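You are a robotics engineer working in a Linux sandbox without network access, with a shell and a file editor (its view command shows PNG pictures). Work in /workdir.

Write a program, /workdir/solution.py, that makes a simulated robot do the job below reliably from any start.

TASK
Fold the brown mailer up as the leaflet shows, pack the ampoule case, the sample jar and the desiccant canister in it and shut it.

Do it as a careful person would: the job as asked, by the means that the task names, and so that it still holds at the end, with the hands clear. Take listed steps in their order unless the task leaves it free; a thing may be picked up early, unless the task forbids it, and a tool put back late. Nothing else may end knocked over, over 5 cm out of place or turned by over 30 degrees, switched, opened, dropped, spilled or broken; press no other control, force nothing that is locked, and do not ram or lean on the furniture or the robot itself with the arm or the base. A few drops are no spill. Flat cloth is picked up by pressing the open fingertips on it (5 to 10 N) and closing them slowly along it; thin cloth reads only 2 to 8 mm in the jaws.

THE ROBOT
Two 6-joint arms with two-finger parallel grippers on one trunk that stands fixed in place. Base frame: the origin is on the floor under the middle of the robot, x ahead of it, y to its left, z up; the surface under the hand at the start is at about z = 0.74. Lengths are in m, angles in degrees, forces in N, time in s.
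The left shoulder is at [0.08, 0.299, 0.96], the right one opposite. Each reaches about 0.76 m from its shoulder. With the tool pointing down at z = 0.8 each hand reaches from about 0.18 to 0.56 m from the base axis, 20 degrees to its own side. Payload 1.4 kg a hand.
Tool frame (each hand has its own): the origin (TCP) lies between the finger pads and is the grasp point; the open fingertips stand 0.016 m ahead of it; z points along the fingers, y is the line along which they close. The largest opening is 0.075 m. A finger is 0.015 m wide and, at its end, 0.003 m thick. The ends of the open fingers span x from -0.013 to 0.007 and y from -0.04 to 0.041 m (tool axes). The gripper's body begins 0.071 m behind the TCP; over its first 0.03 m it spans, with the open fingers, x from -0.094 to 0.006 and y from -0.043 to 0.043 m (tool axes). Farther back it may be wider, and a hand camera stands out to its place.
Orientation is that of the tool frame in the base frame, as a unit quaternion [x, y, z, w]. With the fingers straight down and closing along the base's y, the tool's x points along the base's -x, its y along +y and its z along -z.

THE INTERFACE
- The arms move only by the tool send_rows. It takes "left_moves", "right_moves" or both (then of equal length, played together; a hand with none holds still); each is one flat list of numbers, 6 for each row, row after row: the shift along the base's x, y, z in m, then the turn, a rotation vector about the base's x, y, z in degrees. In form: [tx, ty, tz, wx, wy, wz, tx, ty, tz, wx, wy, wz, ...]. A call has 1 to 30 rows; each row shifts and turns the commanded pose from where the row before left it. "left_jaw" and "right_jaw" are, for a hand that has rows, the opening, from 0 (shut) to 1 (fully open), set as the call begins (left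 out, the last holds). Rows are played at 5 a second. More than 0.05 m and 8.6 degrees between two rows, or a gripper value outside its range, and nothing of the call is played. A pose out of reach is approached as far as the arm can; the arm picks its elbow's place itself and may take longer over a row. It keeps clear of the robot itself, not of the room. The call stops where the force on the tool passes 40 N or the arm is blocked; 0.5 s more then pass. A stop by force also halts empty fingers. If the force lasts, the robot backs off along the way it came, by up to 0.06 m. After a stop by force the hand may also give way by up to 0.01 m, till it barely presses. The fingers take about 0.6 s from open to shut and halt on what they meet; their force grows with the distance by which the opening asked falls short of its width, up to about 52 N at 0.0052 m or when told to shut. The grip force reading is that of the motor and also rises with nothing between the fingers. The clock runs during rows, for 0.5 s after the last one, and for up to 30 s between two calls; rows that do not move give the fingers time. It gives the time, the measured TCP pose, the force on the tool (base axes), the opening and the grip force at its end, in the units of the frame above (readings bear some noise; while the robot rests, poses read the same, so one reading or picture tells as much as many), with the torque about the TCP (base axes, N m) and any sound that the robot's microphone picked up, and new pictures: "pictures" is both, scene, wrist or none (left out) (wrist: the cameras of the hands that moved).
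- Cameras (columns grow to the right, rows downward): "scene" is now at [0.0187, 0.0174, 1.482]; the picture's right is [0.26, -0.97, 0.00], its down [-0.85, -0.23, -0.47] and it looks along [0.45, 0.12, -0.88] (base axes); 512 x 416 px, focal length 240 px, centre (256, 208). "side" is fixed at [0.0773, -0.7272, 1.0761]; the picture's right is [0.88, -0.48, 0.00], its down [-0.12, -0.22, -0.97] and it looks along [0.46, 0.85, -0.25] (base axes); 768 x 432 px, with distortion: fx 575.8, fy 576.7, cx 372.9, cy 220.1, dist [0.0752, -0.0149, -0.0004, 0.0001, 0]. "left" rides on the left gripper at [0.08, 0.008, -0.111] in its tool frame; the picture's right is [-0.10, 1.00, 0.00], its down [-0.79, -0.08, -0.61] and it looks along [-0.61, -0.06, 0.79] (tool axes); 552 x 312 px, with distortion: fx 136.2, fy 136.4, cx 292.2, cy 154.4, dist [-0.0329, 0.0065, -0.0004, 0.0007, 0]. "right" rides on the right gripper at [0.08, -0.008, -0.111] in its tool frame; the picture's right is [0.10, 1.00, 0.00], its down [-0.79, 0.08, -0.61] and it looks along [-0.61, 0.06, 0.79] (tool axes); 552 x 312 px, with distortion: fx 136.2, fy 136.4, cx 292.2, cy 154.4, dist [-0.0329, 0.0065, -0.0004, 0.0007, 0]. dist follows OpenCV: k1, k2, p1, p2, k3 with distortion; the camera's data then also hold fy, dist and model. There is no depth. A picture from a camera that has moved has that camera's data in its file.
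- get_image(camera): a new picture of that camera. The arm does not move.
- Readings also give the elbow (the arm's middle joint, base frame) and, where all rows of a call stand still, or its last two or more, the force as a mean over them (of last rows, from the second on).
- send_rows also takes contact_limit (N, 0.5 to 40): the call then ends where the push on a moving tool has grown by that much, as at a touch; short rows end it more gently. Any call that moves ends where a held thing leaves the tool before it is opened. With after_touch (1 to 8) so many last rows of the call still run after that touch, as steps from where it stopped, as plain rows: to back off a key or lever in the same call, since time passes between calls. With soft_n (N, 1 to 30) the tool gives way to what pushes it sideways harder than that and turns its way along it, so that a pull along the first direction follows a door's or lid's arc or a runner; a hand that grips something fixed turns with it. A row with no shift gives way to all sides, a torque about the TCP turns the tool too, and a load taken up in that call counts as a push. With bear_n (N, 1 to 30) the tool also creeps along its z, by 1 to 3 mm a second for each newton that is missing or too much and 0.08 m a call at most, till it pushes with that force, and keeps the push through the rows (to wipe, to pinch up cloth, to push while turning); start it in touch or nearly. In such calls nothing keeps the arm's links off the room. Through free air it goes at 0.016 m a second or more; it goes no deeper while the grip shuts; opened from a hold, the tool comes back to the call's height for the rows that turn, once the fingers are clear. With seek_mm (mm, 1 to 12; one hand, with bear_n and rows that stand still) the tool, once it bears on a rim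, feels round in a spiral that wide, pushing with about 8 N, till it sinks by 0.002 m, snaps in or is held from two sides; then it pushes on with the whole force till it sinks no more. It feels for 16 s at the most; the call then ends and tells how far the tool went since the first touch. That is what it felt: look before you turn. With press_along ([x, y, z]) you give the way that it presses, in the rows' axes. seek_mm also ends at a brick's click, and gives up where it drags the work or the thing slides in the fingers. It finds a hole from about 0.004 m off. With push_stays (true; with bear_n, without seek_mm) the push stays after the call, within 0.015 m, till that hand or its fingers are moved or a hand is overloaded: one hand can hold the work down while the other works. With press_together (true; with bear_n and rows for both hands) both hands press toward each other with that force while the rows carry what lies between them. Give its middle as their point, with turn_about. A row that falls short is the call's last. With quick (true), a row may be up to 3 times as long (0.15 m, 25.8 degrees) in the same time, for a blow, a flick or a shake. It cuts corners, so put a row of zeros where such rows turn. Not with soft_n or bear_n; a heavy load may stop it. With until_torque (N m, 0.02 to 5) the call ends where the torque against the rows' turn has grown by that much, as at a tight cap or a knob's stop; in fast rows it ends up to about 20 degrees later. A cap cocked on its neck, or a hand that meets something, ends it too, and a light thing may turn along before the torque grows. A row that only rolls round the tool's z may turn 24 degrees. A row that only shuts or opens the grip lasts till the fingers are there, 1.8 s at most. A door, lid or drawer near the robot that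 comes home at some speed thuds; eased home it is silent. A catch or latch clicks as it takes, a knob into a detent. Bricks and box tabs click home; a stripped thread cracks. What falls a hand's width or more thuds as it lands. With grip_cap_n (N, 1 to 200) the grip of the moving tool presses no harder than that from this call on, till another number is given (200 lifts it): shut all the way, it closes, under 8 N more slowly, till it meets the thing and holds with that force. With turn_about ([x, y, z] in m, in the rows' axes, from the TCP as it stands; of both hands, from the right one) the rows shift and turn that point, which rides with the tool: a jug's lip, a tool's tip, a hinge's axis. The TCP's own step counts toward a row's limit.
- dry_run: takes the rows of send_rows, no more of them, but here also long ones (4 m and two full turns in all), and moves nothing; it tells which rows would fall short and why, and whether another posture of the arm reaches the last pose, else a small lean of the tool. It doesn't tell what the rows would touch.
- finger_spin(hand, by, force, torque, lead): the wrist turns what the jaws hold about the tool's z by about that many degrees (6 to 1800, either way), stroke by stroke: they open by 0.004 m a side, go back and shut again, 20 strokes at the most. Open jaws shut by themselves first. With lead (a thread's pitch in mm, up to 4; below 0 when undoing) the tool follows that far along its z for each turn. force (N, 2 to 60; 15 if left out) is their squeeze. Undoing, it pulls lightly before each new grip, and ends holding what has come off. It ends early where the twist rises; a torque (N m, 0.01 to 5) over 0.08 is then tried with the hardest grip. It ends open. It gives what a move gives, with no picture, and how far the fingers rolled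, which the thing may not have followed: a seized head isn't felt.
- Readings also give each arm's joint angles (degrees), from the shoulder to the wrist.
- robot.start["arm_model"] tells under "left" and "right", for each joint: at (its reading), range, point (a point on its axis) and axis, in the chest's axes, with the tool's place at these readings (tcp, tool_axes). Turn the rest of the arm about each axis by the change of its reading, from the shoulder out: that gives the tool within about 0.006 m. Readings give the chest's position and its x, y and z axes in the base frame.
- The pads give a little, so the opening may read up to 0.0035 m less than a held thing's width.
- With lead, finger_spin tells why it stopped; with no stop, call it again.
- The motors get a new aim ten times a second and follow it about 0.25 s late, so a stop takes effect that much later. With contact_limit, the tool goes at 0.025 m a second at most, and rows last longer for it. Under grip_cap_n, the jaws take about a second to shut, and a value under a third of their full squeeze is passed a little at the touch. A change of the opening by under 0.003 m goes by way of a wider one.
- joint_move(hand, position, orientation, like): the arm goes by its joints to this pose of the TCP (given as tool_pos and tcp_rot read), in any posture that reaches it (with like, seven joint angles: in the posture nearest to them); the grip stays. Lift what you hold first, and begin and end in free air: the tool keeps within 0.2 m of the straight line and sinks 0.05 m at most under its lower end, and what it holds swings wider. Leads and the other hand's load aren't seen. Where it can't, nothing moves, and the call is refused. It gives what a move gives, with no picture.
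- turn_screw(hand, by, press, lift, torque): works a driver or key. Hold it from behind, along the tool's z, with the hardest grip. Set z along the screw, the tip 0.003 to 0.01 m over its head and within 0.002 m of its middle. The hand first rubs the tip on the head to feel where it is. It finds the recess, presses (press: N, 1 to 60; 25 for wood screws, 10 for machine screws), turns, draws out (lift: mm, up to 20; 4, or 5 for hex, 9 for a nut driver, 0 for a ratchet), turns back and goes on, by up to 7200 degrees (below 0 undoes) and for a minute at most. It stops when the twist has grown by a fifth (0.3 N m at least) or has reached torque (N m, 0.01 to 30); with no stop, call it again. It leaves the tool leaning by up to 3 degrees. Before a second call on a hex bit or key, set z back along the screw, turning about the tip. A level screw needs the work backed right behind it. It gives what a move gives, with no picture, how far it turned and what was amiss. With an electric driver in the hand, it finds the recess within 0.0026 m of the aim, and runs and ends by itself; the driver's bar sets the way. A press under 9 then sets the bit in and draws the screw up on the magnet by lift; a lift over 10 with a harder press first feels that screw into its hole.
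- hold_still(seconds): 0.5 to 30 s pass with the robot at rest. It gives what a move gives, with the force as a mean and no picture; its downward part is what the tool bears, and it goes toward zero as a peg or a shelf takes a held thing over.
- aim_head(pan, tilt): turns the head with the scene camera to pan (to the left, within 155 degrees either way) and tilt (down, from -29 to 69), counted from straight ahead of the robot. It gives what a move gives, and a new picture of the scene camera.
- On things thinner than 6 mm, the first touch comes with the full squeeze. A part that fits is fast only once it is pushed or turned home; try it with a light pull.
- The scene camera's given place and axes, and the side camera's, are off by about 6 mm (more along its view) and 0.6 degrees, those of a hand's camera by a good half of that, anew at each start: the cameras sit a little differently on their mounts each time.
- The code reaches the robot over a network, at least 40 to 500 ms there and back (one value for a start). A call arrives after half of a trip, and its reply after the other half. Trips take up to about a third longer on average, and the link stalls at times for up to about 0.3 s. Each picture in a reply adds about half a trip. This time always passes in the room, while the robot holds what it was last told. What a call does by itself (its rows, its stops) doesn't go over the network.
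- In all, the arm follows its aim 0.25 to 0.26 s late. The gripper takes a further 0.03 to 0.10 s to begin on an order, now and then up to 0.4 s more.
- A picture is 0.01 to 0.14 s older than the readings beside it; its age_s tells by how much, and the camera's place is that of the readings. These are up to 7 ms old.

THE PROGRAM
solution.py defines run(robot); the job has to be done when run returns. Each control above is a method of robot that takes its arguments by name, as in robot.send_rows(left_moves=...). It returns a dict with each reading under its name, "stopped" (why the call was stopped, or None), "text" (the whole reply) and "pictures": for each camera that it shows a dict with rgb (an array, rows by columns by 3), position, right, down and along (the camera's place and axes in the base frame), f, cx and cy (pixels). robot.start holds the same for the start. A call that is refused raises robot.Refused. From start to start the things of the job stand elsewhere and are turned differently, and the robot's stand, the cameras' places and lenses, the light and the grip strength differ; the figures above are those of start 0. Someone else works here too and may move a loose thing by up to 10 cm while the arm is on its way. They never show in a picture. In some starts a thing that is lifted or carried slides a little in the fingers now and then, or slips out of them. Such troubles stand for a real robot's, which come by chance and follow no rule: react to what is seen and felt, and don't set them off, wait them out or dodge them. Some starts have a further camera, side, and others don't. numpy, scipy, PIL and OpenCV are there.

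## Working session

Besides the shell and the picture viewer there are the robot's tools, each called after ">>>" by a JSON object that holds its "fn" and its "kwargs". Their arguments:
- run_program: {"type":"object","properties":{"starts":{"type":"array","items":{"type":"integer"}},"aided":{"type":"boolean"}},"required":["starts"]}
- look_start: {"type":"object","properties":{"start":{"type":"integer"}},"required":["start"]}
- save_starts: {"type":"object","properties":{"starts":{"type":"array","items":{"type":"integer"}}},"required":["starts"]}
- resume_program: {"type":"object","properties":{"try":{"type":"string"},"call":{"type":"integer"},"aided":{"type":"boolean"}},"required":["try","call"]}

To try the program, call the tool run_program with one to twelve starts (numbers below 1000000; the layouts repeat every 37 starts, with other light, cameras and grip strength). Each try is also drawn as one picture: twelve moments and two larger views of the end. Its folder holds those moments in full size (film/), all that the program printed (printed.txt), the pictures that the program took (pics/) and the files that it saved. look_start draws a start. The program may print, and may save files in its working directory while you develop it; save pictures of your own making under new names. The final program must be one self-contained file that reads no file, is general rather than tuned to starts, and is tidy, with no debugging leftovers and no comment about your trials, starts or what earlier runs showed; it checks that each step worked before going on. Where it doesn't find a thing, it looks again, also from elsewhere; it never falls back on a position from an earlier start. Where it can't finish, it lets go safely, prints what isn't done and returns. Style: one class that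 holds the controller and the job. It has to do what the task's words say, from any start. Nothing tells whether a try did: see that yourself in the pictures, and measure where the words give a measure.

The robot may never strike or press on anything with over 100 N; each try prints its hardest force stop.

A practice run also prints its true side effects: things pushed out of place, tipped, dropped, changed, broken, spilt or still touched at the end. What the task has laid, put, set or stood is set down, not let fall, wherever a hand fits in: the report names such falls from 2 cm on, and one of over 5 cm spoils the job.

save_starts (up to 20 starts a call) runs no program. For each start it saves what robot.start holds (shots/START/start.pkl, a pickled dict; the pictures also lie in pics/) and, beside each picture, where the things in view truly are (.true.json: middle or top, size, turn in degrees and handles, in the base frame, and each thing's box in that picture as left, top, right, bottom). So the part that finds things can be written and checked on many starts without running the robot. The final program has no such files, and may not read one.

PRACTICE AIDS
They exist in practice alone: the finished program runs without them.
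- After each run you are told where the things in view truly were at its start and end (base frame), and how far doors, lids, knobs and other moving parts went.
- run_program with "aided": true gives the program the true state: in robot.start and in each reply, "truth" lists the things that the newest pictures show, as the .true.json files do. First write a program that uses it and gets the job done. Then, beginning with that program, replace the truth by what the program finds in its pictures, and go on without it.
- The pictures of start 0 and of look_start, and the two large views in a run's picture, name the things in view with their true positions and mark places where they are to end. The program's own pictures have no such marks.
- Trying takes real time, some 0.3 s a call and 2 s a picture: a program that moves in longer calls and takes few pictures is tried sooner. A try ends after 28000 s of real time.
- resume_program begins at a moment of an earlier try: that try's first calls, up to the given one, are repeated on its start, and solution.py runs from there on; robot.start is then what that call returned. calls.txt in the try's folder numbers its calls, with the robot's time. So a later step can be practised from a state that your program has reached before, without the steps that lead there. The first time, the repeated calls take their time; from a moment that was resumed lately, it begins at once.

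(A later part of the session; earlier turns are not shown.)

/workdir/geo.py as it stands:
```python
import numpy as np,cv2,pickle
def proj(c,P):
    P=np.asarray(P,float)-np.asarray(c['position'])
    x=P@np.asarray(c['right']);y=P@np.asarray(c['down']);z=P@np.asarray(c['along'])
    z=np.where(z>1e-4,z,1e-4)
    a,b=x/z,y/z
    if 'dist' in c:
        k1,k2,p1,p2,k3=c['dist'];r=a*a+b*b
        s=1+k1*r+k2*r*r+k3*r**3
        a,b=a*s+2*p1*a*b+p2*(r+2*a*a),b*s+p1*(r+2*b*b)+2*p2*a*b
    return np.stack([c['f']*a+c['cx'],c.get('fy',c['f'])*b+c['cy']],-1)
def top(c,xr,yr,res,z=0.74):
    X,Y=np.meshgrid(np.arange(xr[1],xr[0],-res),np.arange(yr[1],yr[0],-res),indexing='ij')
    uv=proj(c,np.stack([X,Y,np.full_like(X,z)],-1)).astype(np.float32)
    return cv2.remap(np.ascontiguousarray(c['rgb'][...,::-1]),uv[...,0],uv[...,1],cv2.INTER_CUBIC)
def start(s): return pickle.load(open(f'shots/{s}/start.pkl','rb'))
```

```bash
cd /workdir && cat core.py
```

```text
"""Fold a roll-end mailer, pack it and shut it.  Lengths are in mm, angles in degrees, forces in N."""
import cv2
import numpy as np
from scipy.ndimage import gaussian_filter, map_coordinates
from scipy.spatial.transform import Rotation

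inv, norm = np.linalg.inv, np.linalg.norm

# ---------------------------------------------------------------- geometry


def rot(vector):
    return cv2.Rodrigues(np.radians(np.asarray(vector, float)))[0]


def rotvec(matrix):
    return Rotation.from_matrix(matrix[:3, :3]).as_rotvec(degrees=True)


def pose(position=(0, 0, 0), matrix=np.eye(3)):
    out = np.eye(4)
    out[:3, :3], out[:3, 3] = matrix, position
    return out


def nudge(six):
    return pose(six[:3], rot(six[3:]))


def about(point, vector):
    matrix = rot(vector)
    return pose(point - matrix @ point, matrix)


def apply(frame, points):
    return np.asarray(points, float) @ frame[:3, :3].T + frame[:3, 3]


def blend(a, b, t):
    return pose(a[:3, 3] + t * (b[:3, 3] - a[:3, 3]), rot(t * rotvec(b @ inv(a))) @ a[:3, :3])


def wrap(angle):
    return (angle + 180) % 360 - 180


def cosd(angle):
    return np.cos(np.radians(angle))


def sind(angle):
    return np.sin(np.radians(angle))


def atand(y, x):
    return np.degrees(np.arctan2(y, x))


def attitude(heading, pitch=0, lean=0):
    """Hand whose camera looks along heading; pitch swings its tip ahead, lean swings it to the left."""
    return rot((0, 0, heading)) @ rot((lean, 0, 0)) @ rot((0, 180 - pitch, 0))


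def project(picture, points):
    """Pixels of points given in the camera's frame."""
    depth = np.maximum(points[..., 2], 1e-3)
    a, b = points[..., 0] / depth, points[..., 1] / depth
    if 'dist' in picture:
        k1, k2, p1, p2, k3 = picture['dist']
        r = np.minimum(a * a + b * b, 8)
        s = 1 + r * (k1 + r * (k2 + r * k3))
        a, b = a * s + 2 * p1 * a * b + p2 * (r + 2 * a * a), b * s + p1 * (r + 2 * b * b) + 2 * p2 * a * b
    return np.stack([picture['f'] * a + picture['cx'], picture.get('fy', picture['f']) * b + picture['cy']], -1)


def sample(image, pixels, outside=np.nan):
    return map_coordinates(image, [pixels[..., 1], pixels[..., 0]], order=1, cval=outside)


# ---------------------------------------------------------------- the arms

HANDS = ('left', 'right')
SIDE = {'left': 1, 'right': -1}
TABLE = 740.0
TIP = pose((1, -0.7, 16))                                     # middle of the fingertips in the tool frame
UPPER, FORE, FORE_BEND = 264.0, np.hypot(245, 60), atand(60, 245)
STIFFNESS = np.radians([80, 70, 80, 16, 16, 10]) * 1000       # N mm per degree
FRICTION = np.array([0.3, 0.72, 0.52, 0.48, 0.52, 0.45])      # degrees by which each joint trails
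LOWEST, HIGHEST = np.array([-148, -88, 2, -88, 2, -118]), np.array([173, 118, 175, 88, 178, 118])
# A finger's outline as its camera sees it: height along the tool, thickness, slanted edge.
FINGER = np.array([[12, 6, 0, -6, -12, -20, -28, -36, -44],
                   [3.22, 4.19, 5.25, 6.31, 7.55, 10.74, 14.08, 17.43, 20.77],
                   [-7.28, -12.69, -17.86, -21.71, -25.56, -30.65, -35.86, -41.87, -47.39]]).T


def forward(hand, angles):
    """Tool pose, and a point on and the direction of each joint's axis."""
    s = SIDE[hand]
    points = np.array([[60, 300 * s, 920], [80, 300 * s, 960], [80, 300 * s, 1224], [325, 300 * s, 1284],
                       [399, 300 * s, 1284], [399, 300 * s, 1284]], float)
    axes = np.array([[0, 0, -s], [0, 1, 0], [0, 1, 0], [0, 1, 0], [0, 0, s], [-s, 0, 0]], float)
    frame = np.eye(4)
    for i, angle in enumerate(angles - np.array([0, 0, 90, 0, 90, 0])):
        step = about(points[i], axes[i] * angle)
        points[i], axes[i] = apply(frame, points[i]), frame[:3, :3] @ axes[i]
        frame = frame @ step
    return frame @ pose((565.4, 300 * s, 1240), rot((0, 90, 0))), points, axes


def inverse(hand, tool):
    """Joint angles for a tool pose, and how much reach is left."""
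    s, x, z = SIDE[hand], tool[:3, 0], tool[:3, 2]
    wrist = tool[:3, 3] - 166.4 * z - 44 * x - (60, 300 * s, 960)
    azimuth = atand(wrist[1], wrist[0])
    out, across = np.array([cosd(azimuth), sind(azimuth), 0]), np.array([-sind(azimuth), cosd(azimuth), 0])
    link = z - across * (z @ across)
    link /= norm(link)
    down = np.cross(across, link)
    r, h = (wrist - 74 * link) @ out - 20, (wrist - 74 * link)[2]
    span = min(np.hypot(r, h), UPPER + FORE - 1e-3)
    rise = atand(h, r) + np.degrees(np.arccos(np.clip((UPPER ** 2 + span ** 2 - FORE ** 2) / (2 * UPPER * span), -1, 1)))
    q2 = 90 - rise
    q3 = 90 + FORE_BEND - q2 - atand(h - UPPER * sind(rise), r - UPPER * cosd(rise))
    q4 = wrap(90 - atand(link[2], link @ out) - q2 - q3)
    q5 = 90 + s * np.degrees(np.arcsin(z @ across))
    q6 = -s * atand(np.cross(down, x) @ z, down @ x)
    return np.array([-s * azimuth, q2, q3, q4, q5, q6]), UPPER + FORE - np.hypot(r, h)


# ---------------------------------------------------------------- the mailer
# Its frame: origin under the middle of the floor, u along its length, v toward the lid, z up.

CARD = 3.0


def make_panels():
    """name: (parent, point on its crease, crease direction, anticlockwise outline) in the flat blank."""
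    def both(half):
        return half + [(-u, v) for u, v in half[::-1] if u]

    panels = {'floor': (None, None, None, both([(93.3, -54), (93.3, 54)])),
              'front': ('floor', (0, -54), (-1, 0), both([(0, -101.5), (7, -104.4), (10, -111.3), (90, -111.3), (90, -54)])),
              'back': ('floor', (0, 54), (1, 0), both([(90, 54), (90, 112.2)])),
              'lid': ('back', (0, 112.2), (1, 0), both([(82, 112.2), (82, 216.8)])),
              'tuck': ('lid', (0, 216.8), (1, 0), both([(77, 216.8), (77, 250), (72, 262.5), (59, 268)]))}
    ear = [(90, 56.5), (135, 57), (138, 60), (138, 94), (118, 108.5), (90, 109.5)]
    wing = [(82, 113), (96, 118), (110, 130), (121, 146), (130, 165), (130, 193), (82, 209)]
    inner = [(158, -51), (213.5, -48.5), (213.5, -38), (216.5, -36), (216.5, -20), (213.5, -18)]
    for hand, s in (('left', -1), ('right', 1)):
        for name, parent, outline in (
                ('front ear', 'front', [(u, -v) for u, v in ear[:1] + ear[:0:-1]]), ('back ear', 'back', ear),
                ('wing', 'lid', wing), ('outer', 'floor', [(93.3, -56), (151.3, -54.5), (151.3, 54.5), (93.3, 56)]),
                ('rim', hand + ' outer', [(151.3, -51.5), (158, -51), (158, 51), (151.3, 51.5)]),
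                ('inner', hand + ' rim', inner + [(u, -v) for u, v in inner[::-1]])):
            panels[hand + ' ' + name] = (parent, (s * outline[0][0], 0), (0, -s), [(s * u, v) for u, v in outline[::s]])
    return panels


PANELS = make_panels()
NAMES = list(PANELS)


def make_blank():
    """A map of which panel lies where, points along the panels' edges, and which creases carry which panel."""
    chart = np.full((800, 900), -1, np.int16)
    edges, carried = [], np.eye(len(NAMES), dtype=bool)
    for k, (parent, _, _, outline) in enumerate(PANELS.values()):
        outline = np.array(outline, float)
        cv2.fillPoly(chart, [np.round((outline + (225, 120)) * 2).astype(np.int32)], k)
        if parent:
            carried[k] |= carried[NAMES.index(parent)]
        for a, b in zip(outline, np.roll(outline, -1, 0)):
            length = norm(b - a)
            along = (b - a) / length
            edges += [[k, *(a + t * along), along[1], -along[0]]
                      for t in np.linspace(2.5, length - 2.5, max(int(length / 5), 1)) if length > 6]
    return chart, np.array(edges), carried


CHART, EDGES, CARRIED = make_blank()


def panel_frames(box, angles):
    """Where each panel's part of the flat blank has gone."""
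    frames = [box]
    for (parent, point, axis, _), angle in zip(list(PANELS.values())[1:], angles):
        frames.append(frames[NAMES.index(parent)] @ about(np.r_[point, CARD / 2], np.r_[axis, 0] * angle))
    return np.array(frames)


def first_hit(frames, eye, points):
    """For rays from the eye through points: where they first meet card, as a share of the way to the point."""
    best = np.full(len(points), np.inf)
    for k, frame in enumerate(inv(frames)):
        a, ray = apply(frame, eye), (points - eye) @ frame[:3, :3].T
        t = (CARD / 2 - a[2]) / np.where(abs(ray[:, 2]) < 1e-6, 1e-6, ray[:, 2])
        cell = np.clip(np.round((a[:2] + t[:, None] * ray[:, :2] + (225, 120)) * 2), 0, (899, 799)).astype(int)
        best = np.where((CHART[cell[:, 1], cell[:, 0]] == k) & (t > 0), np.minimum(best, t), best)
    return best


# ---------------------------------------------------------------- what is estimated
# Per arm: joint offsets, base, tool and camera mount; the head camera; one picture's own error; the mailer.

ARM = {'left': slice(0, 24), 'right': slice(24, 48)}
HEAD, SHOT, BOX, CREASES = slice(48, 54), slice(54, 60), slice(60, 63), slice(63, 62 + len(NAMES))
ARM_MEAN = [0, 0.5, 0.8, 0, 0, 0] + [0, 0, 0, 0, -0.9, 0] + [0, 0, -2, 0, 0, 0] + [0] * 6
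ARM_SPREAD = [0.4, 0.5, 0.5, 2, 1.6, 1.6] + [10, 3, 3, 0.4, 0.4, 0.4] + [1, 1, 1, 0.3, 0.3, 1] + [2.5, 2.5, 5] + [0.25] * 3
SHOT_SPREAD = [0.7] * 3 + [0.2] * 3


class Setback(Exception):
    """A step did not work."""


class Packer:
    def __init__(self, robot):
        self.robot, self.now = robot, robot.start
        self.x = np.r_[ARM_MEAN, ARM_MEAN, np.zeros(CREASES.stop - 48)]
        self.cov = np.diag(np.r_[ARM_SPREAD, ARM_SPREAD, [5] * 3, [0.5] * 3, SHOT_SPREAD, 8, 8, 2,
                                 [0.3] * (len(NAMES) - 1)] ** 2)
        self.mount = {h: inv(self.read(h)) @ self.stated(self.now['pictures'][h]) for h in HANDS}
        self.sent, self.aim, self.angles, self.slack = {}, {}, {}, {}
        for hand in HANDS:
            self.restart(hand)

    # ------------------------------------------------------------ readings and estimates

    def read(self, hand):
        return pose(1000 * np.array(self.now[hand + '_tool_pos']),
                    Rotation.from_quat(self.now[hand + '_tcp_rot']).as_matrix())

    def gap(self, hand):
        return 1000 * self.now[hand + '_finger_gap']

    @staticmethod
    def stated(picture):
        axes = np.array([picture[k] for k in ('right', 'down', 'along')]).T
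        return pose(1000 * np.array(picture['position']), Rotation.from_matrix(axes).as_matrix())

    def arm_errors(self, hand, x):
        e, base = x[ARM[hand]], np.array([60, 300 * SIDE[hand], 920])
        return e[:6], pose(e[6:9]) @ about(base, e[9:12]), nudge(e[12:18]), nudge(e[18:])

    def tool(self, hand, angles, x):
        offsets, base, tool, _ = self.arm_errors(hand, x)
        return base @ forward(hand, angles + offsets)[0] @ tool

    def tip(self, hand):
        """Where the fingertips really are."""
        return self.tool(hand, inverse(hand, self.read(hand))[0], self.x) @ TIP

    def motor_angles(self, hand, tip):
        offsets, base, tool, _ = self.arm_errors(hand, self.x)
        angles, reach = inverse(hand, inv(base) @ tip @ inv(tool @ TIP))
        return angles - offsets, reach

    def box(self, x=None):
        px, py, yaw = (self.x if x is None else x)[BOX]
        return pose((px, py, TABLE), rot((0, 0, yaw)))

    def crease(self, name):
        return self.x[CREASES.start + NAMES.index(name) - 1]

    def assume(self, part, mean, spread):
        """Forget what was known of a part of the estimate and start it anew."""
        if isinstance(part, str):
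            part = slice(CREASES.start + NAMES.index(part) - 1, CREASES.start + NAMES.index(part))
        self.x[part] = mean
        self.cov[part, :] = self.cov[:, part] = 0
        self.cov[part, part] = np.diag(np.broadcast_to(np.square(spread), self.x[part].shape))

    def loosen(self, shift, turn):
        """The mailer may have moved by about so much."""
        self.cov[BOX, BOX] += np.diag([shift, shift, turn]) ** 2

    # ------------------------------------------------------------ seeing

    def shoot(self, camera):
        """A picture, with the joint readings that go with it."""
        picture = self.now['pictures'].get(camera) or self.robot.get_image(camera=camera)['pictures'][camera]
        rgb = picture['rgb'].astype(np.float32)
        return dict(picture, name=camera, brown=gaussian_filter(rgb[..., 0] - rgb[..., 1], 0.6),
                    light=gaussian_filter(rgb.mean(2), 0.6),
                    angles=inverse(camera, self.read(camera))[0] if camera in HANDS else None)

    def camera(self, picture, x=None):
        x, name = self.x if x is None else x, picture['name']
        if name not in HANDS:
            return self.stated(picture) @ nudge(x[HEAD]) @ nudge(x[SHOT])
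        return (self.tool(name, picture['angles'], x) @ TIP @ nudge(x[SHOT]) @ inv(TIP)
                @ self.mount[name] @ nudge(x[ARM[name]][18:]))

    def twists(self, frame_of, x, parts):
        """How a frame moves with each number of the estimate."""
        out, back = np.zeros((6, len(x))), inv(frame_of(x))
        for i in np.r_[parts]:
            step = frame_of(x + 0.01 * np.eye(len(x))[i]) @ back
            out[:, i] = 100 * np.r_[step[:3, 3], step[2, 1], step[0, 2], step[1, 0]]
        return out

    @staticmethod
    def edge_motion(picture, camera, points, along, outward):
        """Pixels of edge points, the edge's normals there, and how a twist moves them along these."""
        back = inv(camera)
        pixels, *moved = [project(picture, apply(back, points + 0.1 * d)) for d in (0, along, outward, *np.eye(3))]
        tangent, out, *shifts = 10 * (np.array(moved) - pixels)
        normal = tangent[:, ::-1] * (1, -1) / (norm(tangent, axis=1)[:, None] + 1e-9)
        normal *= np.sign((normal * out).sum(1))[:, None]
        gain = (np.array(shifts) * normal).sum(2).T
        return pixels, normal, gain, np.c_[gain, np.cross(points, gain)]

    def card_edges(self, picture, x):
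        """The mailer's outline as the picture should show it."""
        camera, frames = self.camera(picture, x), panel_frames(self.box(x), x[CREASES])
        eye, panel = camera[:3, 3], EDGES[:, 0].astype(int)
        u, v, up, origin = frames[panel][:, :3].transpose(2, 0, 1)
        middle = origin + EDGES[:, 1:2] * u + EDGES[:, 2:3] * v + CARD / 2 * up
        outward = EDGES[:, 3:4] * u + EDGES[:, 4:5] * v
        hidden_cut = ((eye - middle) * outward).sum(1) < 0
        points = middle + up * (CARD / 2 * hidden_cut * np.sign(((eye - middle) * up).sum(1)))[:, None]
        pixels, normal, gain, motion = self.edge_motion(picture, camera, points, np.cross(up, outward), outward)
        pixel = gain / ((gain * gain).sum(1)[:, None] + 1e-9)
        seen = (apply(inv(camera), points)[:, 2] > 30) & np.isfinite(sample(picture['light'], pixels))
        keep = np.flatnonzero(seen)
        behind, beside, within = (first_hit(frames, eye, middle[keep] + k * pixel[keep]) for k in (1.5, 4, -2))
        keep = keep[np.isinf(behind) & np.isinf(beside) & np.isfinite(within)]
        parts = (ARM[picture['name']] if picture['name'] in HANDS else HEAD, SHOT)
        twists = self.twists(self.box, x, BOX) - self.twists(lambda y: self.camera(picture, y), x, parts)
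        jacobian = motion[keep] @ twists
        for k, (_, point, axis, _) in enumerate(list(PANELS.values())[1:], 1):
            spin = np.radians(frames[k][:3, :2] @ axis)
            twist = np.r_[np.cross(apply(frames[k], (*point, CARD / 2)), spin), spin]
            jacobian[:, CREASES.start + k - 1] = motion[keep] @ twist * CARRIED[panel[keep], k]
        return pixels[keep], normal[keep], jacobian, panel[keep]

    def finger_edges(self, picture, x):
        """The open fingers' outline as their own camera should show it."""
        hand, half = picture['name'], self.gap(picture['name']) / 2
        z, thick, slant = FINGER.T
        lines = []
        for s in (1, -1):
            for line, out in ((np.c_[6 + 0 * z, s * (half + thick), z], s), (np.c_[slant, s * half + 0 * z, z], -s)):
                lines += [(p, line[-1] - line[0], (0, out, 0)) for p in line]
            lines += [((5, s * (half + 0.8), 16), (0, 1, 0), (0, 0, 1))] * 4
        points, along, outward = np.array(lines, float).transpose(1, 0, 2)

        def mount(y):
            return self.mount[hand] @ nudge(y[ARM[hand]][18:])

        pixels, normal, _, motion = self.edge_motion(picture, mount(x), points + (0, -0.7, 0), along, outward)
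        return pixels, normal, -motion @ self.twists(mount, x, np.r_[ARM[hand]][18:]), np.zeros(len(pixels), int)

    @staticmethod
    def edge_offsets(image, light, pixels, normal, reach):
        """How far out along each normal the image falls most steeply; nan where no edge shows."""
        steps = np.arange(-reach.max() - 1.5, reach.max() + 1.51, 0.25)
        line = pixels[:, None] + steps[None, :, None] * normal[:, None]
        profile, steps = sample(image, line), steps[6:-6]
        fall = np.nan_to_num(profile[:, :-12] - profile[:, 12:])
        if light is not None:
            shade = sample(light, line, 0)
            fall[np.minimum(shade[:, :-12], shade[:, 12:]) < 0.4 * np.nanmedian(shade[:, 0])] = 0
        best = (fall * np.exp(-0.5 * (steps / reach[:, None]) ** 2) * (abs(steps) <= reach[:, None])).argmax(1)
        peak = fall[np.arange(len(best)), best]
        weight = np.clip(fall - 0.6 * peak[:, None], 0, None) * (abs(np.arange(len(steps)) - best[:, None]) < 8)
        return np.where(peak > 12, (weight * steps).sum(1) / (weight.sum(1) + 1e-9), np.nan)

    def fit(self, picture, edges, image, light=None, noise=1.0):
        """Refine the estimate until the edges lie where the picture has them; gives their last offsets."""
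        self.assume(SHOT, 0, SHOT_SPREAD)
        prior, x = inv(self.cov), self.x.copy()
        for share in (1, 0.7, 0.45, 0.3, 0.15, 0.05):
            pixels, normal, jacobian, panel = edges(picture, x)
            if len(pixels) < 10:
                return np.zeros(0), np.zeros(0, int)
            spread = np.sqrt(((jacobian @ self.cov) * jacobian).sum(1))
            reach = np.clip(2 + 2.5 * share * np.minimum(spread, 10), 2.5, None)
            offsets = self.edge_offsets(image, light, pixels, normal, reach)
            found = np.isfinite(offsets)
            a, b, scale = jacobian[found], offsets[found], reach[found] / 4
            step = np.zeros(len(x))
            for width in (3, 2, 1, 1, 1):
                weight = 1 / (1 + ((b - a @ step) / (width * scale)) ** 2) / noise ** 2
                information = prior + a.T @ (a * weight[:, None])
                step = np.linalg.solve(information, a.T @ (weight * b) - prior @ (x - self.x))
            x += step
        self.x, self.cov = x, inv(information)
        self.cov = (self.cov + self.cov.T) / 2
        return offsets - jacobian @ step, panel

    def fit_card(self, picture):
        return self.fit(picture, self.card_edges, picture['brown'], picture['light'])

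    def fit_fingers(self, picture):
        return self.fit(picture, self.finger_edges, -picture['light'], noise=0.5)

    # ------------------------------------------------------------ moving

    def restart(self, hand):
        """Take the hand's present place as the one it was sent to."""
        self.sent[hand] = self.read(hand)
        self.aim[hand] = (self.tip(hand), np.zeros(3))
        self.angles[hand], self.slack[hand] = inverse(hand, self.sent[hand])[0], np.zeros(6)

    def at(self, point, matrix, force=(0, 0, 0)):
        """A waypoint given in the mailer's frame: fingertips there, pushing with that force."""
        box = self.box()
        return box @ pose(point, matrix), box[:3, :3] @ force

    def command(self, hand, tip, force):
        """The pose to send so that the soft, sticky joints bring the fingertips there and push with that force."""
        angles = self.motor_angles(hand, tip)[0]
        _, points, axes = forward(hand, angles)
        angles = angles + np.cross(axes, tip[:3, 3] - points) @ force / STIFFNESS
        self.slack[hand] = np.clip(self.slack[hand] + 3 * (angles - self.angles[hand]), -FRICTION, FRICTION)
        self.angles[hand] = angles
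        return forward(hand, angles + self.slack[hand])[0]

    def route(self, hand, waypoints, step):
        """The waypoints with enough others between them for one row each."""
        path, (a, pull) = [], self.aim[hand]
        for b, push in waypoints:
            count = int(max(norm(b[:3, 3] - a[:3, 3]) / step, norm(rotvec(b @ inv(a))) / 6.5, norm(push - pull) / 5) + 0.99)
            path += [(blend(a, b, t), pull + t * (push - pull)) for t in np.linspace(0, 1, max(count, 1) + 1)[1:]]
            a, pull = b, push
        return path

    def move(self, paths, step=35, jaws=None, rest=0, **options):
        """Take one or both hands through their waypoints; gives why they stopped early, or None."""
        routes = {hand: self.route(hand, waypoints, step) for hand, waypoints in paths.items()}
        count, rows = max(map(len, routes.values())), []
        for i in range(count + rest):
            goals = {}
            for hand, route in routes.items():
                self.aim[hand] = route[min(i, len(route) - 1)]
                goals[hand] = self.command(hand, *self.aim[hand])
            parts = 1 + int(max(max(norm((goal - self.sent[h])[:3, 3]) / 49, norm(rotvec(goal @ inv(self.sent[h]))) / 8.5)
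                                for h, goal in goals.items()))
            rows += parts * [{h: np.r_[(goal - self.sent[h])[:3, 3] / 1000, rotvec(goal @ inv(self.sent[h]))] / parts
                              for h, goal in goals.items()}]
            self.sent.update(goals)
        pictures = options.pop('pictures', None)
        for i in range(0, len(rows), 30):
            call = {h + '_moves': [float(v) for row in rows[i:i + 30] for v in row[h]] for h in paths}
            call.update({h + '_jaw': gap / 75 for h, gap in (jaws or {}).items()}, **options)
            if pictures and i + 30 >= len(rows):
                call['pictures'] = pictures
            self.now = self.robot.send_rows(**call)
            if self.now['stopped'] or 'out of reach' in self.now['text']:
                reason, idle = self.now['stopped'] or 'out of reach', [h for h in HANDS if h not in paths]
                holding = {h: [self.aim[h]] for h in idle if self.now['stopped'] and self.aim[h][1].any()}
                for hand in HANDS if self.now['stopped'] else paths:
                    self.restart(hand)
                if holding:
                    self.move(holding)
                return reason
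        return None
```

```bash
cd /workdir && cat dev.py && cat exp.py && cat mock.py && cat solution.py
```

```text
import pickle,numpy as np,cv2,traceback,copy
from core import *
import core
np.set_printoptions(precision=1,suppress=True,linewidth=220)
TN={'front wall':'front','back wall':'back','lid':'lid','tuck flap':'tuck'}
for h in HANDS: TN.update({h+' front ear':h+' front ear',h+' back ear':h+' back ear',h+' lid wing':h+' wing',h+' outer wall':h+' outer',h+' wall top':h+' rim',h+' inner wall':h+' inner'})
def short(n): w=n.split(); return n if len(w)==1 else w[0][0].upper()+(''.join(a[0] for a in w[1:]) if len(w)>2 else w[1][:3])
def truth_of(r):
    A={};B=None
    for t in r.get('truth',[]):
        if t['name']=='brown mailer': B=np.array([t['centre'][0]*1e3,t['centre'][1]*1e3,t['yaw'],t['tilt']])
        elif 'now' in t and t['name'][13:] in TN: A[TN[t['name'][13:]]]=t['now']
    return B,A
def overlay(P,pic,k=2,edges=True):
    im=cv2.resize(np.ascontiguousarray(pic['rgb'][...,::-1]),None,fx=k,fy=k,interpolation=cv2.INTER_CUBIC)
    if edges:
        for p in P.card_edges(pic,P.x)[0]: cv2.circle(im,tuple(np.round((p+0.5)*k-0.5).astype(int).tolist()),1,(255,0,255),-1)
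    return im
class Tap:
    """logs every call"""
    def __init__(s,r,n=0): s.r=r; s.start=r.start; s.log=[]; s.n=n; s.Refused=getattr(r,'Refused',Exception); s.truth=r.start
    def __getattr__(s,name):
        def f(**k):
            r=getattr(s.r,name)(**k); s.log.append((name,k,r)); s.n+=name!='dry_run'
            if r.get('truth'): s.truth=r
            return r
        return f
class Dev(Packer):
    def __init__(s,robot,state=None):
        if state: s.robot=Tap(robot); s.now=robot.start
        else: super().__init__(Tap(robot))
        s.mock=getattr(robot,'mock',None) is True; s.f=open('out.txt','w'); s.shots=[]; s.data=[]; s.true={}
        if state:
            d=pickle.load(open(state,'rb')); s.robot.n=d.pop('n'); d.pop('last'); s.__dict__.update(d)
    def save(s,name):
        if s.mock: return
        d={k:v for k,v in s.__dict__.items() if k not in('robot','now','f','shots','data','mock')}
        pickle.dump(dict(d,n=s.robot.n,last={k:v for k,v in s.now.items() if k!='pictures'}),open('/workdir/st/%s.pkl'%name,'wb')); s.say('SAVED',name,'call',s.robot.n)
    def say(s,*a): print(*a,file=s.f,flush=True)
    def tr(s):
        B,A=truth_of(s.robot.truth); s.true.update(A)
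        return ('' if B is None else 'M%d,%d,%d/%d '%tuple(B))+' '.join('%s=%.0f'%(short(k),v) for k,v in sorted(A.items()) if abs(v)>0.9)
    def cheat(s,box=False,angles=True):
        B,A=truth_of(s.robot.truth); s.true.update(A)
        if box and B is not None: s.assume(BOX,B[:3],[1,1,.5])
        if angles:
            for k,v in s.true.items(): s.assume(k,v,0.5 if k in A else 5)
    def move(s,paths,step=35,jaws=None,rest=0,tag=None,**o):
        why=super().move(paths,step,jaws,rest,**o)
        if tag or why:
            for h in paths:
                B=inv(s.box()); t=(B@s.tip(h))[:3,3]; snd=[l for l in s.now['text'].split('\n') if any(w in l for w in('sound','heard','short','reach','meet'))]
                s.say(s.robot.n,tag,h[0].upper(),t,'e',t-(B@paths[h][-1][0])[:3,3],'F',B[:3,:3]@s.now[h+'_force'],'g%.1f'%s.gap(h),s.tr(),why or '',*snd)
        return why
    def go(s,h,pts,step=35,jaw=None,**o): return s.move({h:[s.at(*p) for p in pts]},step,None if jaw is None else {h:jaw},**o)
    def both(s,l,r,step=35,jaws=None,**o): return s.move({'left':[s.at(*p) for p in l],'right':[s.at(*p) for p in r]},step,jaws,**o)
    def see(s,*cams,show=False,fingers=False,cheat=True):
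        if s.mock: return
        for c in cams:
            p=s.shoot(c)
            if cheat: s.cheat()
            s.data.append(dict(pic={k:v for k,v in p.items() if k not in('brown','light')},x=s.x.copy(),cov=s.cov.copy(),mount=s.mount,true=dict(s.true),B=truth_of(s.robot.truth)[0],n=s.robot.n))
            if fingers and c in HANDS: s.fit_fingers(p)
            r,_=s.fit_card(p); s.say('  see',c,len(r),(abs(np.nan_to_num(r,nan=9))<1).sum(),s.x[BOX])
            if show: s.add(overlay(s,p,2)[:560,150:959] if c in HANDS else overlay(s,p))
    def add(s,im):
        im=cv2.resize(im,(520,360),interpolation=cv2.INTER_AREA if im.shape[0]>360 else cv2.INTER_CUBIC); cv2.putText(im,str(s.robot.n),(4,18),0,0.6,(0,0,255),2); s.shots.append(im)
    def snap(s,cam='side',at=(0,0,30),half=(130,90)):
        if s.mock: return
        c=s.robot.get_image(camera=cam)['pictures'][cam]; im=np.ascontiguousarray(c['rgb'][...,::-1])
        if cam in HANDS: return s.add(im[:250,110:470])
        u,v=project(c,apply(inv(s.stated(c))@s.box(),at)); s.add(cv2.getRectSubPix(im,(2*half[0],2*half[1]),(float(u),float(v))))
    def done(s):
        pickle.dump(s.robot.log,open('log.pkl','wb')); pickle.dump(s.data,open('data.pkl','wb'))
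        S=s.shots or [np.zeros((10,10,3),np.uint8)]; S=S+[S[0]*0]*(-len(S)%3); im=np.vstack([np.hstack(S[i:i+3]) for i in range(0,len(S),3)])
        cv2.imwrite('/workdir/v/last.png',im); cv2.imwrite('shots.png',im)
        s.f.close(); open('/workdir/v/last.txt','w').write(open('out.txt').read())
def low(p,R,g,F=(0,0,0)):
    y=R[:,1]*np.sign(R[2,1]); return (np.array(p)+y*g/2,R,F)
from dev import *
STATE='/workdir/st/a0.pkl'
U=30
A=lambda lean,pitch=0,head=0:attitude(180+head,pitch,lean)
def arc(v0,s,a,r,R,f=0,t=0,back=0,z0=1.5):
    e=np.array([0,s*cosd(a),sind(a)]); n=np.array([0,-s*sind(a),cosd(a)])
    return (np.array([U,v0,z0])+r*e-back*n,R,-f*e+t*n)
def lift(P,h,v0,s,r,sched):
    R=A(0); r+=2
    for k in range(3):
        P.go(h,[((U,v0+s*(r+8),14),R),((U,v0+s*(r+7),4),R),((U,v0+s*(r+7),0),R,(0,0,-1.5)),((U,v0+s*(r+3),0),R,(0,0,-1.5)),arc(v0,s,0,r,R,3,-2,z0=0)],jaw=0,step=10)
        P.go(h,[arc(v0,s,0,r,R,11,-2,z0=0)],tag='push')
        P.go(h,[arc(v0,s,a,r,R,f,t,z0=0) for a,f,t in sched],tag='lift')
        p=apply(inv(P.box()),P.tip(h)[:3,3]); a=atand(p[2],s*(p[1]-v0)); rr=np.hypot(p[2],p[1]-v0); P.say('   angle',a,rr-r)
        P.go(h,[arc(v0,s,a,rr+2,R,z0=0),arc(v0,s,a,r+15,R,z0=0),((U,v0+s*(r+14),30),R)],tag='off')
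        if P.mock or truth_of(P.now)[1].get('front' if s<0 else 'lid',9)>3: break
def main(P):
    Rr=A(45); Rl=A(-45)
    P.go('right',[((U,18,4.5),A(35)),((U,10,20),Rr),((U,0,12),Rr),((U,0,4.5),Rr),((U,0,4.5),Rr,(0,0,-20))],step=15,tag='press')
    lift(P,'left',-54,-1,57,[(2,11,0),(6,11,1.3),(12,11,2.3),(20,11,2.8),(30,10,3),(38,10,3),(45,10,3)])
    P.go('left',[((U,-122,12),Rl)],jaw=0,pictures='wrist'); P.see('left',show=True)
    P.go('left',[((U,-112,4),Rl),((U,-101,5),Rl)],step=12,tag='under')
    P.go('left',[arc(-54,-1,a,41,Rl,0,3,4) for a in range(25,71,15)],step=20,tag='fold')
    P.go('left',[arc(-54,-1,a,41,Rl,min(4,(a-70)/10),3.5,4) for a in range(85,131,15)],step=20,tag='fold')
    P.go('right',[((U,0,4.5),Rr),((U,40,50),Rr)],tag='free',pictures='wrist'); P.see('right',show=True)
    Rl=A(-30)
    P.go('left',[arc(-54,-1,a,41,Rl,2,4,4) for a in(145,160,171)]+[((U,-14,11),Rl,(0,0,-22))],step=20,tag='flat')
    P.go('right',[((U,280,50),A(0))],pictures='wrist',tag='over'); P.loosen(3,2); P.see('right',show=True)
    lift(P,'right',54,1,214,[(.6,11,0),(2,9,.5),(6,7,.7),(12,6,.8),(19,5,.8),(26,5,.8),(33,5,.8),(38,5,.8)])
    Rr=A(55)
    P.go('right',[((U,282,14),Rr)],jaw=0,pictures='wrist'); P.see('right',show=True)
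    P.save('a2')
    P.go('right',[((U,270,4),Rr),((U,256,5),Rr)],step=12,tag='under')
    for v,z in((235,45),(205,100),(165,140),(125,100),(85,52)):
        P.go('right',[((U,v,z),Rr,(0,-1,1))],step=25,tag='up')
    P.snap(half=(160,110),at=(0,30,80))
    Rr=A(45)
    P.go('right',[arc(54,1,a,45,Rr,0,3.5,4) for a in range(75,121,15)],step=20,tag='fold')
    P.save('a3')
    P.go('right',[arc(54,1,a,45,Rr,2,5,4) for a in(135,150)],step=20,tag='fold')
    P.snap('scene',half=(80,55))
import sys,pickle,numpy as np,kin,core
from dev import *
from geo import start
from tr import truth
def clear(S,frames):
    o={}
    for k,(n,v) in enumerate(PANELS.items()):
        Q=apply(inv(frames[k]),S[:,:3]); P=np.array(v[3],float); E=np.roll(P,-1,0)-P
        d=Q[:,None,:2]-P; t=np.clip((d*E).sum(2)/(E*E).sum(1),0,1); e=norm(d-t[...,None]*E,axis=2).min(1)
        c=np.clip(np.round((Q[:,:2]+(225,120))*2),0,(899,799)).astype(int); e[CHART[c[:,1],c[:,0]]==k]=0
        o[short(n)]=(np.hypot(e,Q[:,2]-1.5)-1.5-S[:,3]).min()
    return o
def body(h,tip,gap):
    M=tip@inv(TIP); M=M.copy(); M[:3,3]/=1e3; S,q,m=kin.body(h,M,gap/1e3); return S,q,m
class Rob:
    mock=True
    def __init__(s,st): s.start=st
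    def __getattr__(s,n): return lambda **k:s.start
class Mock:
    t=0; card=False
    def move(s,paths,step=35,jaws=None,rest=0,tag=None,**o):
        s.g=getattr(s,'g',None) or {h:Packer.gap(s,h) for h in HANDS}; s.g.update(jaws or {}); w={}
        R={h:s.route(h,p,step) for h,p in paths.items()}; n=max(map(len,R.values())); s.t+=0.2*(n+rest)+0.8
        def lo(k,v): w[k]=min(w.get(k,1e9),v)
        for i in range(n):
            for h in R: s.aim[h]=R[h][min(i,len(R[h])-1)]
            B={h:body(h,s.aim[h][0],s.g[h]) for h in HANDS}; lo('arms',kin.dist(B['left'][0],B['right'][0])*1e3)
            for h in R:
                S,q,m=B[h]; qc,mc=inverse(h,s.command(h,*s.aim[h])); lo(h[0]+'reach',min(m*1e3,mc)); lo(h[0]+'lim',np.minimum(qc-LOWEST,HIGHEST-qc).min()+12); lo(h[0]+'plate',kin.plate(S)*1e3)
                S=S*1e3; far=norm(S[:,:3]-s.aim[h][0][:3,3],axis=1)>75; lo(h[0]+'table',(S[far,2]-S[far,3]-740).min()+10)
                if s.card:
                    for k,v in clear(S,panel_frames(s.box(),s.x[CREASES])).items():
                        if v<4: lo(h[0]+':'+k,v)
        t=' '.join('%s=%.0f'%kv for kv in w.items() if kv[1]<(45 if kv[0]=='arms' else 20))
        if t: print(tag,t)
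    def tip(s,h): return s.aim[h][0] if h in s.aim else Packer.tip(s,h)
if __name__=='__main__':
    import exp
    if exp.STATE: st=pickle.load(open(exp.STATE,'rb'))['last']; st['pictures']=start(0)['pictures']
    else: st=start(int(sys.argv[1])); st['truth']=list(truth(int(sys.argv[1])).values())
    class MD(Mock,getattr(exp,'Exp',Dev)): pass
    P=MD(Rob(st),exp.STATE); exp.main(P); print('time',round(P.t))
import sys; sys.path.insert(0,'/workdir')
import traceback
import dev,exp
def run(robot):
    P=getattr(exp,'Exp',dev.Dev)(robot,exp.STATE)
    try: exp.main(P)
    except Exception: P.say(traceback.format_exc())
    P.done()
```

```bash
cd /workdir && cat kin.py geo.py tr.py plot.py && ls runs && ls start0/pics && cat runs/020*/out.txt
```

```text
import numpy as np
from scipy.spatial.transform import Rotation as Rot
from scipy.spatial.distance import cdist
LO=np.array([-148,-88,2,-88,2,-118.]);HI=np.array([173,118,175,88,178,118.])
SG={'left':1,'right':-1}
L1=0.264;L2=np.hypot(0.245,0.06);A2=np.degrees(np.arctan2(0.06,0.245))
def ik(h,M):
    """joint angles (deg) and skeleton; reach margin in m"""
    sg=SG[h];R=M[:3,:3];W=M[:3,3]-0.1664*R[:,2]-0.044*R[:,0]
    b=np.array([0.06,0.3*sg,0.96]);d=W-b;az=np.arctan2(d[1],d[0])
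    er=np.array([np.cos(az),np.sin(az),0]);n=np.array([-er[1],er[0],0]);ez=np.array([0,0,1.])
    z=R[:,2];dl=z-n*(z@n);dl/=np.linalg.norm(dl);up=np.cross(dl,n)
    q5=90+sg*np.degrees(np.arcsin(z@n));J4=W-0.074*dl;J2=b+0.02*er
    r,hh=(J4-J2)@er,(J4-J2)[2];D=np.hypot(r,hh);margin=L1+L2-D;D=min(D,L1+L2-1e-6)
    e1=np.arctan2(hh,r)+np.arccos(np.clip((L1*L1+D*D-L2*L2)/(2*L1*D),-1,1))
    J3=J2+L1*(np.cos(e1)*er+np.sin(e1)*ez);f=J4-J3;e2=np.degrees(np.arctan2(f[2],f@er))
    q2=90-np.degrees(e1);q3=90+A2-e2-q2;q4=-np.degrees(np.arctan2(dl[2],dl@er))-q2-(q3-90)
    q4=(q4+180)%360-180
    q6=-sg*np.degrees(np.arctan2(np.cross(-up,R[:,0])@z,-up@R[:,0]))
    return np.array([-sg*np.degrees(az),q2,q3,q4,q5,q6]),margin,(J2,J3,J4,W,up,n)
def fk(h,q):
    sg=SG[h]
    P=np.array([[0.06,0.3*sg,0.92],[0.08,0.3*sg,0.96],[0.08,0.3*sg,1.224],[0.325,0.3*sg,1.284],[0.399,0.3*sg,1.284],[0.399,0.3*sg,1.284]])
    A=np.array([[0,0,-sg],[0,1,0],[0,1,0],[0,1,0],[0,0,sg],[-sg,0,0.]])
    M=np.eye(4);pts=[];ax=[]
    for p,a,t in zip(P,A,np.radians(np.array(q)-[0,0,90,0,90,0])):
        pts.append(M[:3,:3]@p+M[:3,3]);ax.append(M[:3,:3]@a)
        S=np.eye(4);S[:3,:3]=Rot.from_rotvec(a*t).as_matrix();S[:3,3]=p-S[:3,:3]@p;M=M@S
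    E=np.array([[0,0,1,0.5654],[0,1,0,0.3*sg],[-1,0,0,1.24],[0,0,0,1]])
    return M@E,np.array(pts),np.array(ax)
def seg(a,b,r,n): return [np.r_[a+(b-a)*t,r] for t in np.linspace(0,1,n)]
def hand(h,gap):
    S=[];v=np.array
    for sg in(1,-1):
        for z,t,x in((0.014,.003,-.006),(0.005,.004,-.013),(-0.005,.006,-.021),(-.017,.01,-.029),(-.03,.015,-.037),(-.045,.02,-.048),(-.06,.02,-.085)):
            S+=seg(v([0.006-t/2,sg*(gap/2+t/2),z]),v([x+t/2,sg*(gap/2+t/2),z]),t/2,int((0.006-x)/0.012)+2)
    for y in np.linspace(-.031,.031,5): S+=seg(v([-.006,y,-.083]),v([-.082,y,-.083]),.013,6)
    S+=seg(v([-.044,0,-.11]),v([-.044,0,-.185]),.031,5)+seg(v([-.083,0,-.1]),v([-.083,0,-.115]),.014,2)
    S+=seg(v([-.01,0,-.125]),v([.07,.008*SG[h],-.122]),.006,7)+[np.r_[.088,.008*SG[h],-.121,.018]]
    return v(S)
def body(h,M,gap=0):
    q,m,(J2,J3,J4,W,up,n)=ik(h,M);S=hand(h,gap);S[:,:3]=S[:,:3]@M[:3,:3].T+M[:3,3]
    A=seg(W+0.04*up,W+0.062*up,.032,2)+seg(J4-0.012*n,J4+0.012*n,.033,2)+seg(J4+0.04*up,W+0.05*up,.022,2)+seg(J3+(J4-J3)*.15,J4,.038,8)+seg(J2,J3,.042,7)
    return np.vstack([S,A]),q,m
def dist(A,B): return (cdist(A[:,:3],B[:,:3])-A[:,3,None]-B[None,:,3]).min()
def plate(S):
    S=S[:-7];d=np.maximum(np.abs(S[:,:3]-[0.045,0,0.817])-[0.122,0.425,0.03],0)
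    return (np.linalg.norm(d,axis=1)-S[:,3]).min()
import numpy as np,cv2,pickle
def proj(c,P):
    P=np.asarray(P,float)-np.asarray(c['position'])
    x=P@np.asarray(c['right']);y=P@np.asarray(c['down']);z=P@np.asarray(c['along'])
    z=np.where(z>1e-4,z,1e-4)
    a,b=x/z,y/z
    if 'dist' in c:
        k1,k2,p1,p2,k3=c['dist'];r=a*a+b*b
        s=1+k1*r+k2*r*r+k3*r**3
        a,b=a*s+2*p1*a*b+p2*(r+2*a*a),b*s+p1*(r+2*b*b)+2*p2*a*b
    return np.stack([c['f']*a+c['cx'],c.get('fy',c['f'])*b+c['cy']],-1)
def top(c,xr,yr,res,z=0.74):
    X,Y=np.meshgrid(np.arange(xr[1],xr[0],-res),np.arange(yr[1],yr[0],-res),indexing='ij')
    uv=proj(c,np.stack([X,Y,np.full_like(X,z)],-1)).astype(np.float32)
    return cv2.remap(np.ascontiguousarray(c['rgb'][...,::-1]),uv[...,0],uv[...,1],cv2.INTER_CUBIC)
def start(s): return pickle.load(open(f'shots/{s}/start.pkl','rb'))
import json,glob,pickle,numpy as np
def truth(s):
    T={}
    for f in glob.glob(f'shots/{s}/pics/*.true.json'):
        for t in json.load(open(f))['things']:
            T.setdefault(t['name'],t)
    return T
import cv2,numpy as np
COL=[(200,0,0),(0,0,220),(0,150,0),(0,140,220),(180,0,180),(150,150,0),(0,0,0),(120,120,120)]
def scatter(x,y,c=None,title='',w=480,h=340,line=False):
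    im=np.full((h,w,3),255,np.uint8);x=np.asarray(x,float);y=np.asarray(y,float)
    def ax(v):
        lo,hi=v.min(),v.max();m=(hi-lo)*.05+1e-9;s=10**np.floor(np.log10((hi-lo+1e-9)/4));s*=[k for k in(1,2,5,10) if (hi-lo)/s/k<=9][0]
        return lo-m,hi+m,np.arange(np.ceil(lo/s)*s,hi,s)
    x0,x1,tx=ax(x);y0,y1,ty=ax(y);X=lambda v:int(40+(v-x0)/(x1-x0)*(w-45));Y=lambda v:int(h-20-(v-y0)/(y1-y0)*(h-25))
    for t in tx: cv2.line(im,(X(t),0),(X(t),h-20),(215,)*3); cv2.putText(im,'%g'%round(t,6),(X(t)-10,h-5),0,.4,(0,0,0))
    for t in ty: cv2.line(im,(40,Y(t)),(w,Y(t)),(215,)*3); cv2.putText(im,'%g'%round(t,6),(0,Y(t)+4),0,.4,(0,0,0))
    for i in range(len(x)):
        k=COL[int(c[i])%8 if c is not None else 0]; cv2.circle(im,(X(x[i]),Y(y[i])),2,k,-1)
        if line and i and (c is None or c[i]==c[i-1]): cv2.line(im,(X(x[i-1]),Y(y[i-1])),(X(x[i]),Y(y[i])),k)
    cv2.putText(im,title,(50,18),0,.55,(0,0,0),1); return im
def grid(ims,n=3,f='/workdir/v/a.png'):
    ims=ims+[ims[0]*0+255]*(-len(ims)%n); cv2.imwrite(f,np.vstack([np.hstack(ims[i:i+n]) for i in range(0,len(ims),n)]))
003_start5
004_start8
005_start8
006_start8
007_start8
008_start8
009_start8
010_start8
011_start8
012_start8
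013_start36
014_start21
014_start36
014_start8
015_start36
016_start36
017_start36
018_start36
019_start21
019_start36
020_start36
000_left.json
000_left.png
000_right.json
000_right.png
000_scene.json
000_scene.png
000_side.json
000_side.png
6 press R [33.6  2.2 -3.6] e [ 3.6  2.2 -8.1] F [-1.9  1.9 20.1] g0.0 M415,99,-179/0  
8 push L [  29.3 -109.5   -0.3] e [-0.7  3.5 -0.3] F [-0.  -9.4  1.7] g0.0 M415,99,-179/0  
9 lift L [ 27.1 -64.5  36.8] e [-2.9 31.2 -4.9] F [ 0.2 -0.8 -1.3] g0.0 M415,98,-179/0 front=1 
   angle 74.12840392109504 -20.702321240635506
10 off L [  27.8 -131.4   30.3] e [-2.2 -4.4  0.3] F [ 0.7 -0.2  1.6] g0.0 M415,98,-179/0 front=1 
12 push L [  29.6 -110.3    0. ] e [-0.4  2.7  0. ] F [-3.3 -9.  -2.1] g0.0 M415,98,-179/0 front=1 
13 lift L [  30.3 -102.6   28.8] e [  0.3  -6.9 -13. ] F [-0.4 -8.6 -2.8] g0.0 M415,98,-179/0 front=31 
   angle 30.616407607162184 -2.5305808462403476
14 off L [  30.4 -132.2   28.4] e [ 0.4 -5.2 -1.6] F [-0.2  0.9  1.1] g0.0 M415,98,-179/0 front=10 
  see left 234 108 [ 415.8   97.6 -179.2]
16 under L [  29.6 -108.1    3.6] e [-0.4 -7.1 -1.4] F [-1.5 -4.5 -1.1] g0.0 M415,98,-179/0 front=10 
17 fold L [ 28.4 -81.9  34.9] e [ -1.6 -10.1  -3.7] F [-1.6 -6.8 -0.2] g0.0 M415,98,-179/0 front=54 
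18 fold L [ 30.6 -58.5  11. ] e [  0.6 -27.8 -24.5] F [-0.7 -6.9  2.3] g0.0 M415,98,-179/0 front=67 
19 free R [31.1 40.2 49.9] e [ 1.1  0.2 -0.1] F [-4.7 -2.8 -1.8] g0.0 M413,53,-179/2 front=36 
  see right 182 10 [ 415.8   97.6 -179.2]
20 flat L [ 37.7 -26.5  -1.4] e [  7.7 -12.5 -12.4] F [-1.3 -3.9 21.8] g0.0 M415,28,-177/0 front=32 
21 over R [ 31.2 280.5  49.5] e [ 1.2  0.5 -0.5] F [-3.1 -1.7 -0.9] g0.0 M415,28,-177/0 front=32 
  see right 211 25 [ 419.4  105.6 -183.3]
23 push R [ 21.  226.2   6.7] e [ -9.  -43.8   6.7] F [2.6 2.1 0.4] g0.0 M415,30,-177/0 front=33 
24 lift R [ 29.3 205.6 129.7] e [ -0.7 -18.6  -3.2] F [2.1 0.7 0.4] g0.0 M415,29,-177/0 front=33 
   angle 40.56052849997867 -16.487856723462272
25 off R [ 30.9 286.   28.2] e [ 0.9  2.  -1.8] F [-2.5 -1.3  0.4] g0.0 M415,29,-177/0 front=33 
27 push R [ 20.2 226.    6.3] e [ -9.8 -44.    6.3] F [2.6 2.8 0.2] g0.0 M415,30,-177/0 front=34 
28 lift R [ 29.  206.7 132.7] e [ -1.  -17.5  -0.2] F [ 0.4  1.2 -0.2] g0.0 M415,30,-177/0 front=34 
   angle 41.0034717407924 -13.683556160942402
29 off R [ 30.8 286.   29. ] e [ 0.8  2.  -1. ] F [ 0.1 -1.3  1.7] g0.0 M415,30,-177/0 front=34 
31 push R [ 21.9 226.    5.3] e [ -8.1 -44.    5.3] F [-0.4  0.5 -0.7] g0.0 M415,31,-177/0 front=34 
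32 lift R [ 28.5 210.1 128.5] e [ -1.5 -14.1  -4.5] F [ 2.4  0.9 -0.3] g0.0 M415,31,-177/0 front=34 
   angle 39.45103329790786 -13.829293869122893
33 off R [ 32.  286.4  30.3] e [2.  2.4 0.3] F [4.  1.5 1.8] g0.0 M415,31,-177/0 front=34 
  see right 235 87 [ 420.9  105.7 -183.9]
SAVED a2 call 34
35 under R [ 31.6 256.8   5.2] e [1.6 0.8 0.2] F [-1.8  1.9 -0.2] g0.0 M415,31,-177/0 front=34 
36 up R [ 33.6 235.6  49.8] e [3.6 0.6 4.8] F [-2.4  1.1 -1.9] g0.0 M415,31,-177/0 front=34 
37 up R [ 30.  204.7 104.9] e [-0.  -0.3  4.9] F [-3.6  1.  -1. ] g0.0 M415,31,-177/0 front=34 
38 up R [ 33.3 165.4 144.5] e [3.3 0.4 4.5] F [ 0.1  0.2 -0.5] g0.0 M415,31,-177/0 front=34 
39 up R [ 32.4 123.8 104.2] e [ 2.4 -1.2  4.2] F [1.7 1.6 0.4] g0.0 M415,31,-177/0 front=34 
40 up R [29.3 81.3 59. ] e [-0.7 -3.7  7. ] F [4.7 3.  2.1] g0.0 M415,31,-177/0 front=34 
42 fold R [32.8 31.5 42.3] e [ 2.8 -3.5 -0.2] F [2.5 3.1 1.1] g0.0 M415,31,-177/0 front=34 
SAVED a3 call 42
43 fold R [37.1 30.5  4.6] e [  7.1  13.4 -22.9] F [-1.7  0.3  0.5] g0.0 M415,31,-177/0 front=34 
```

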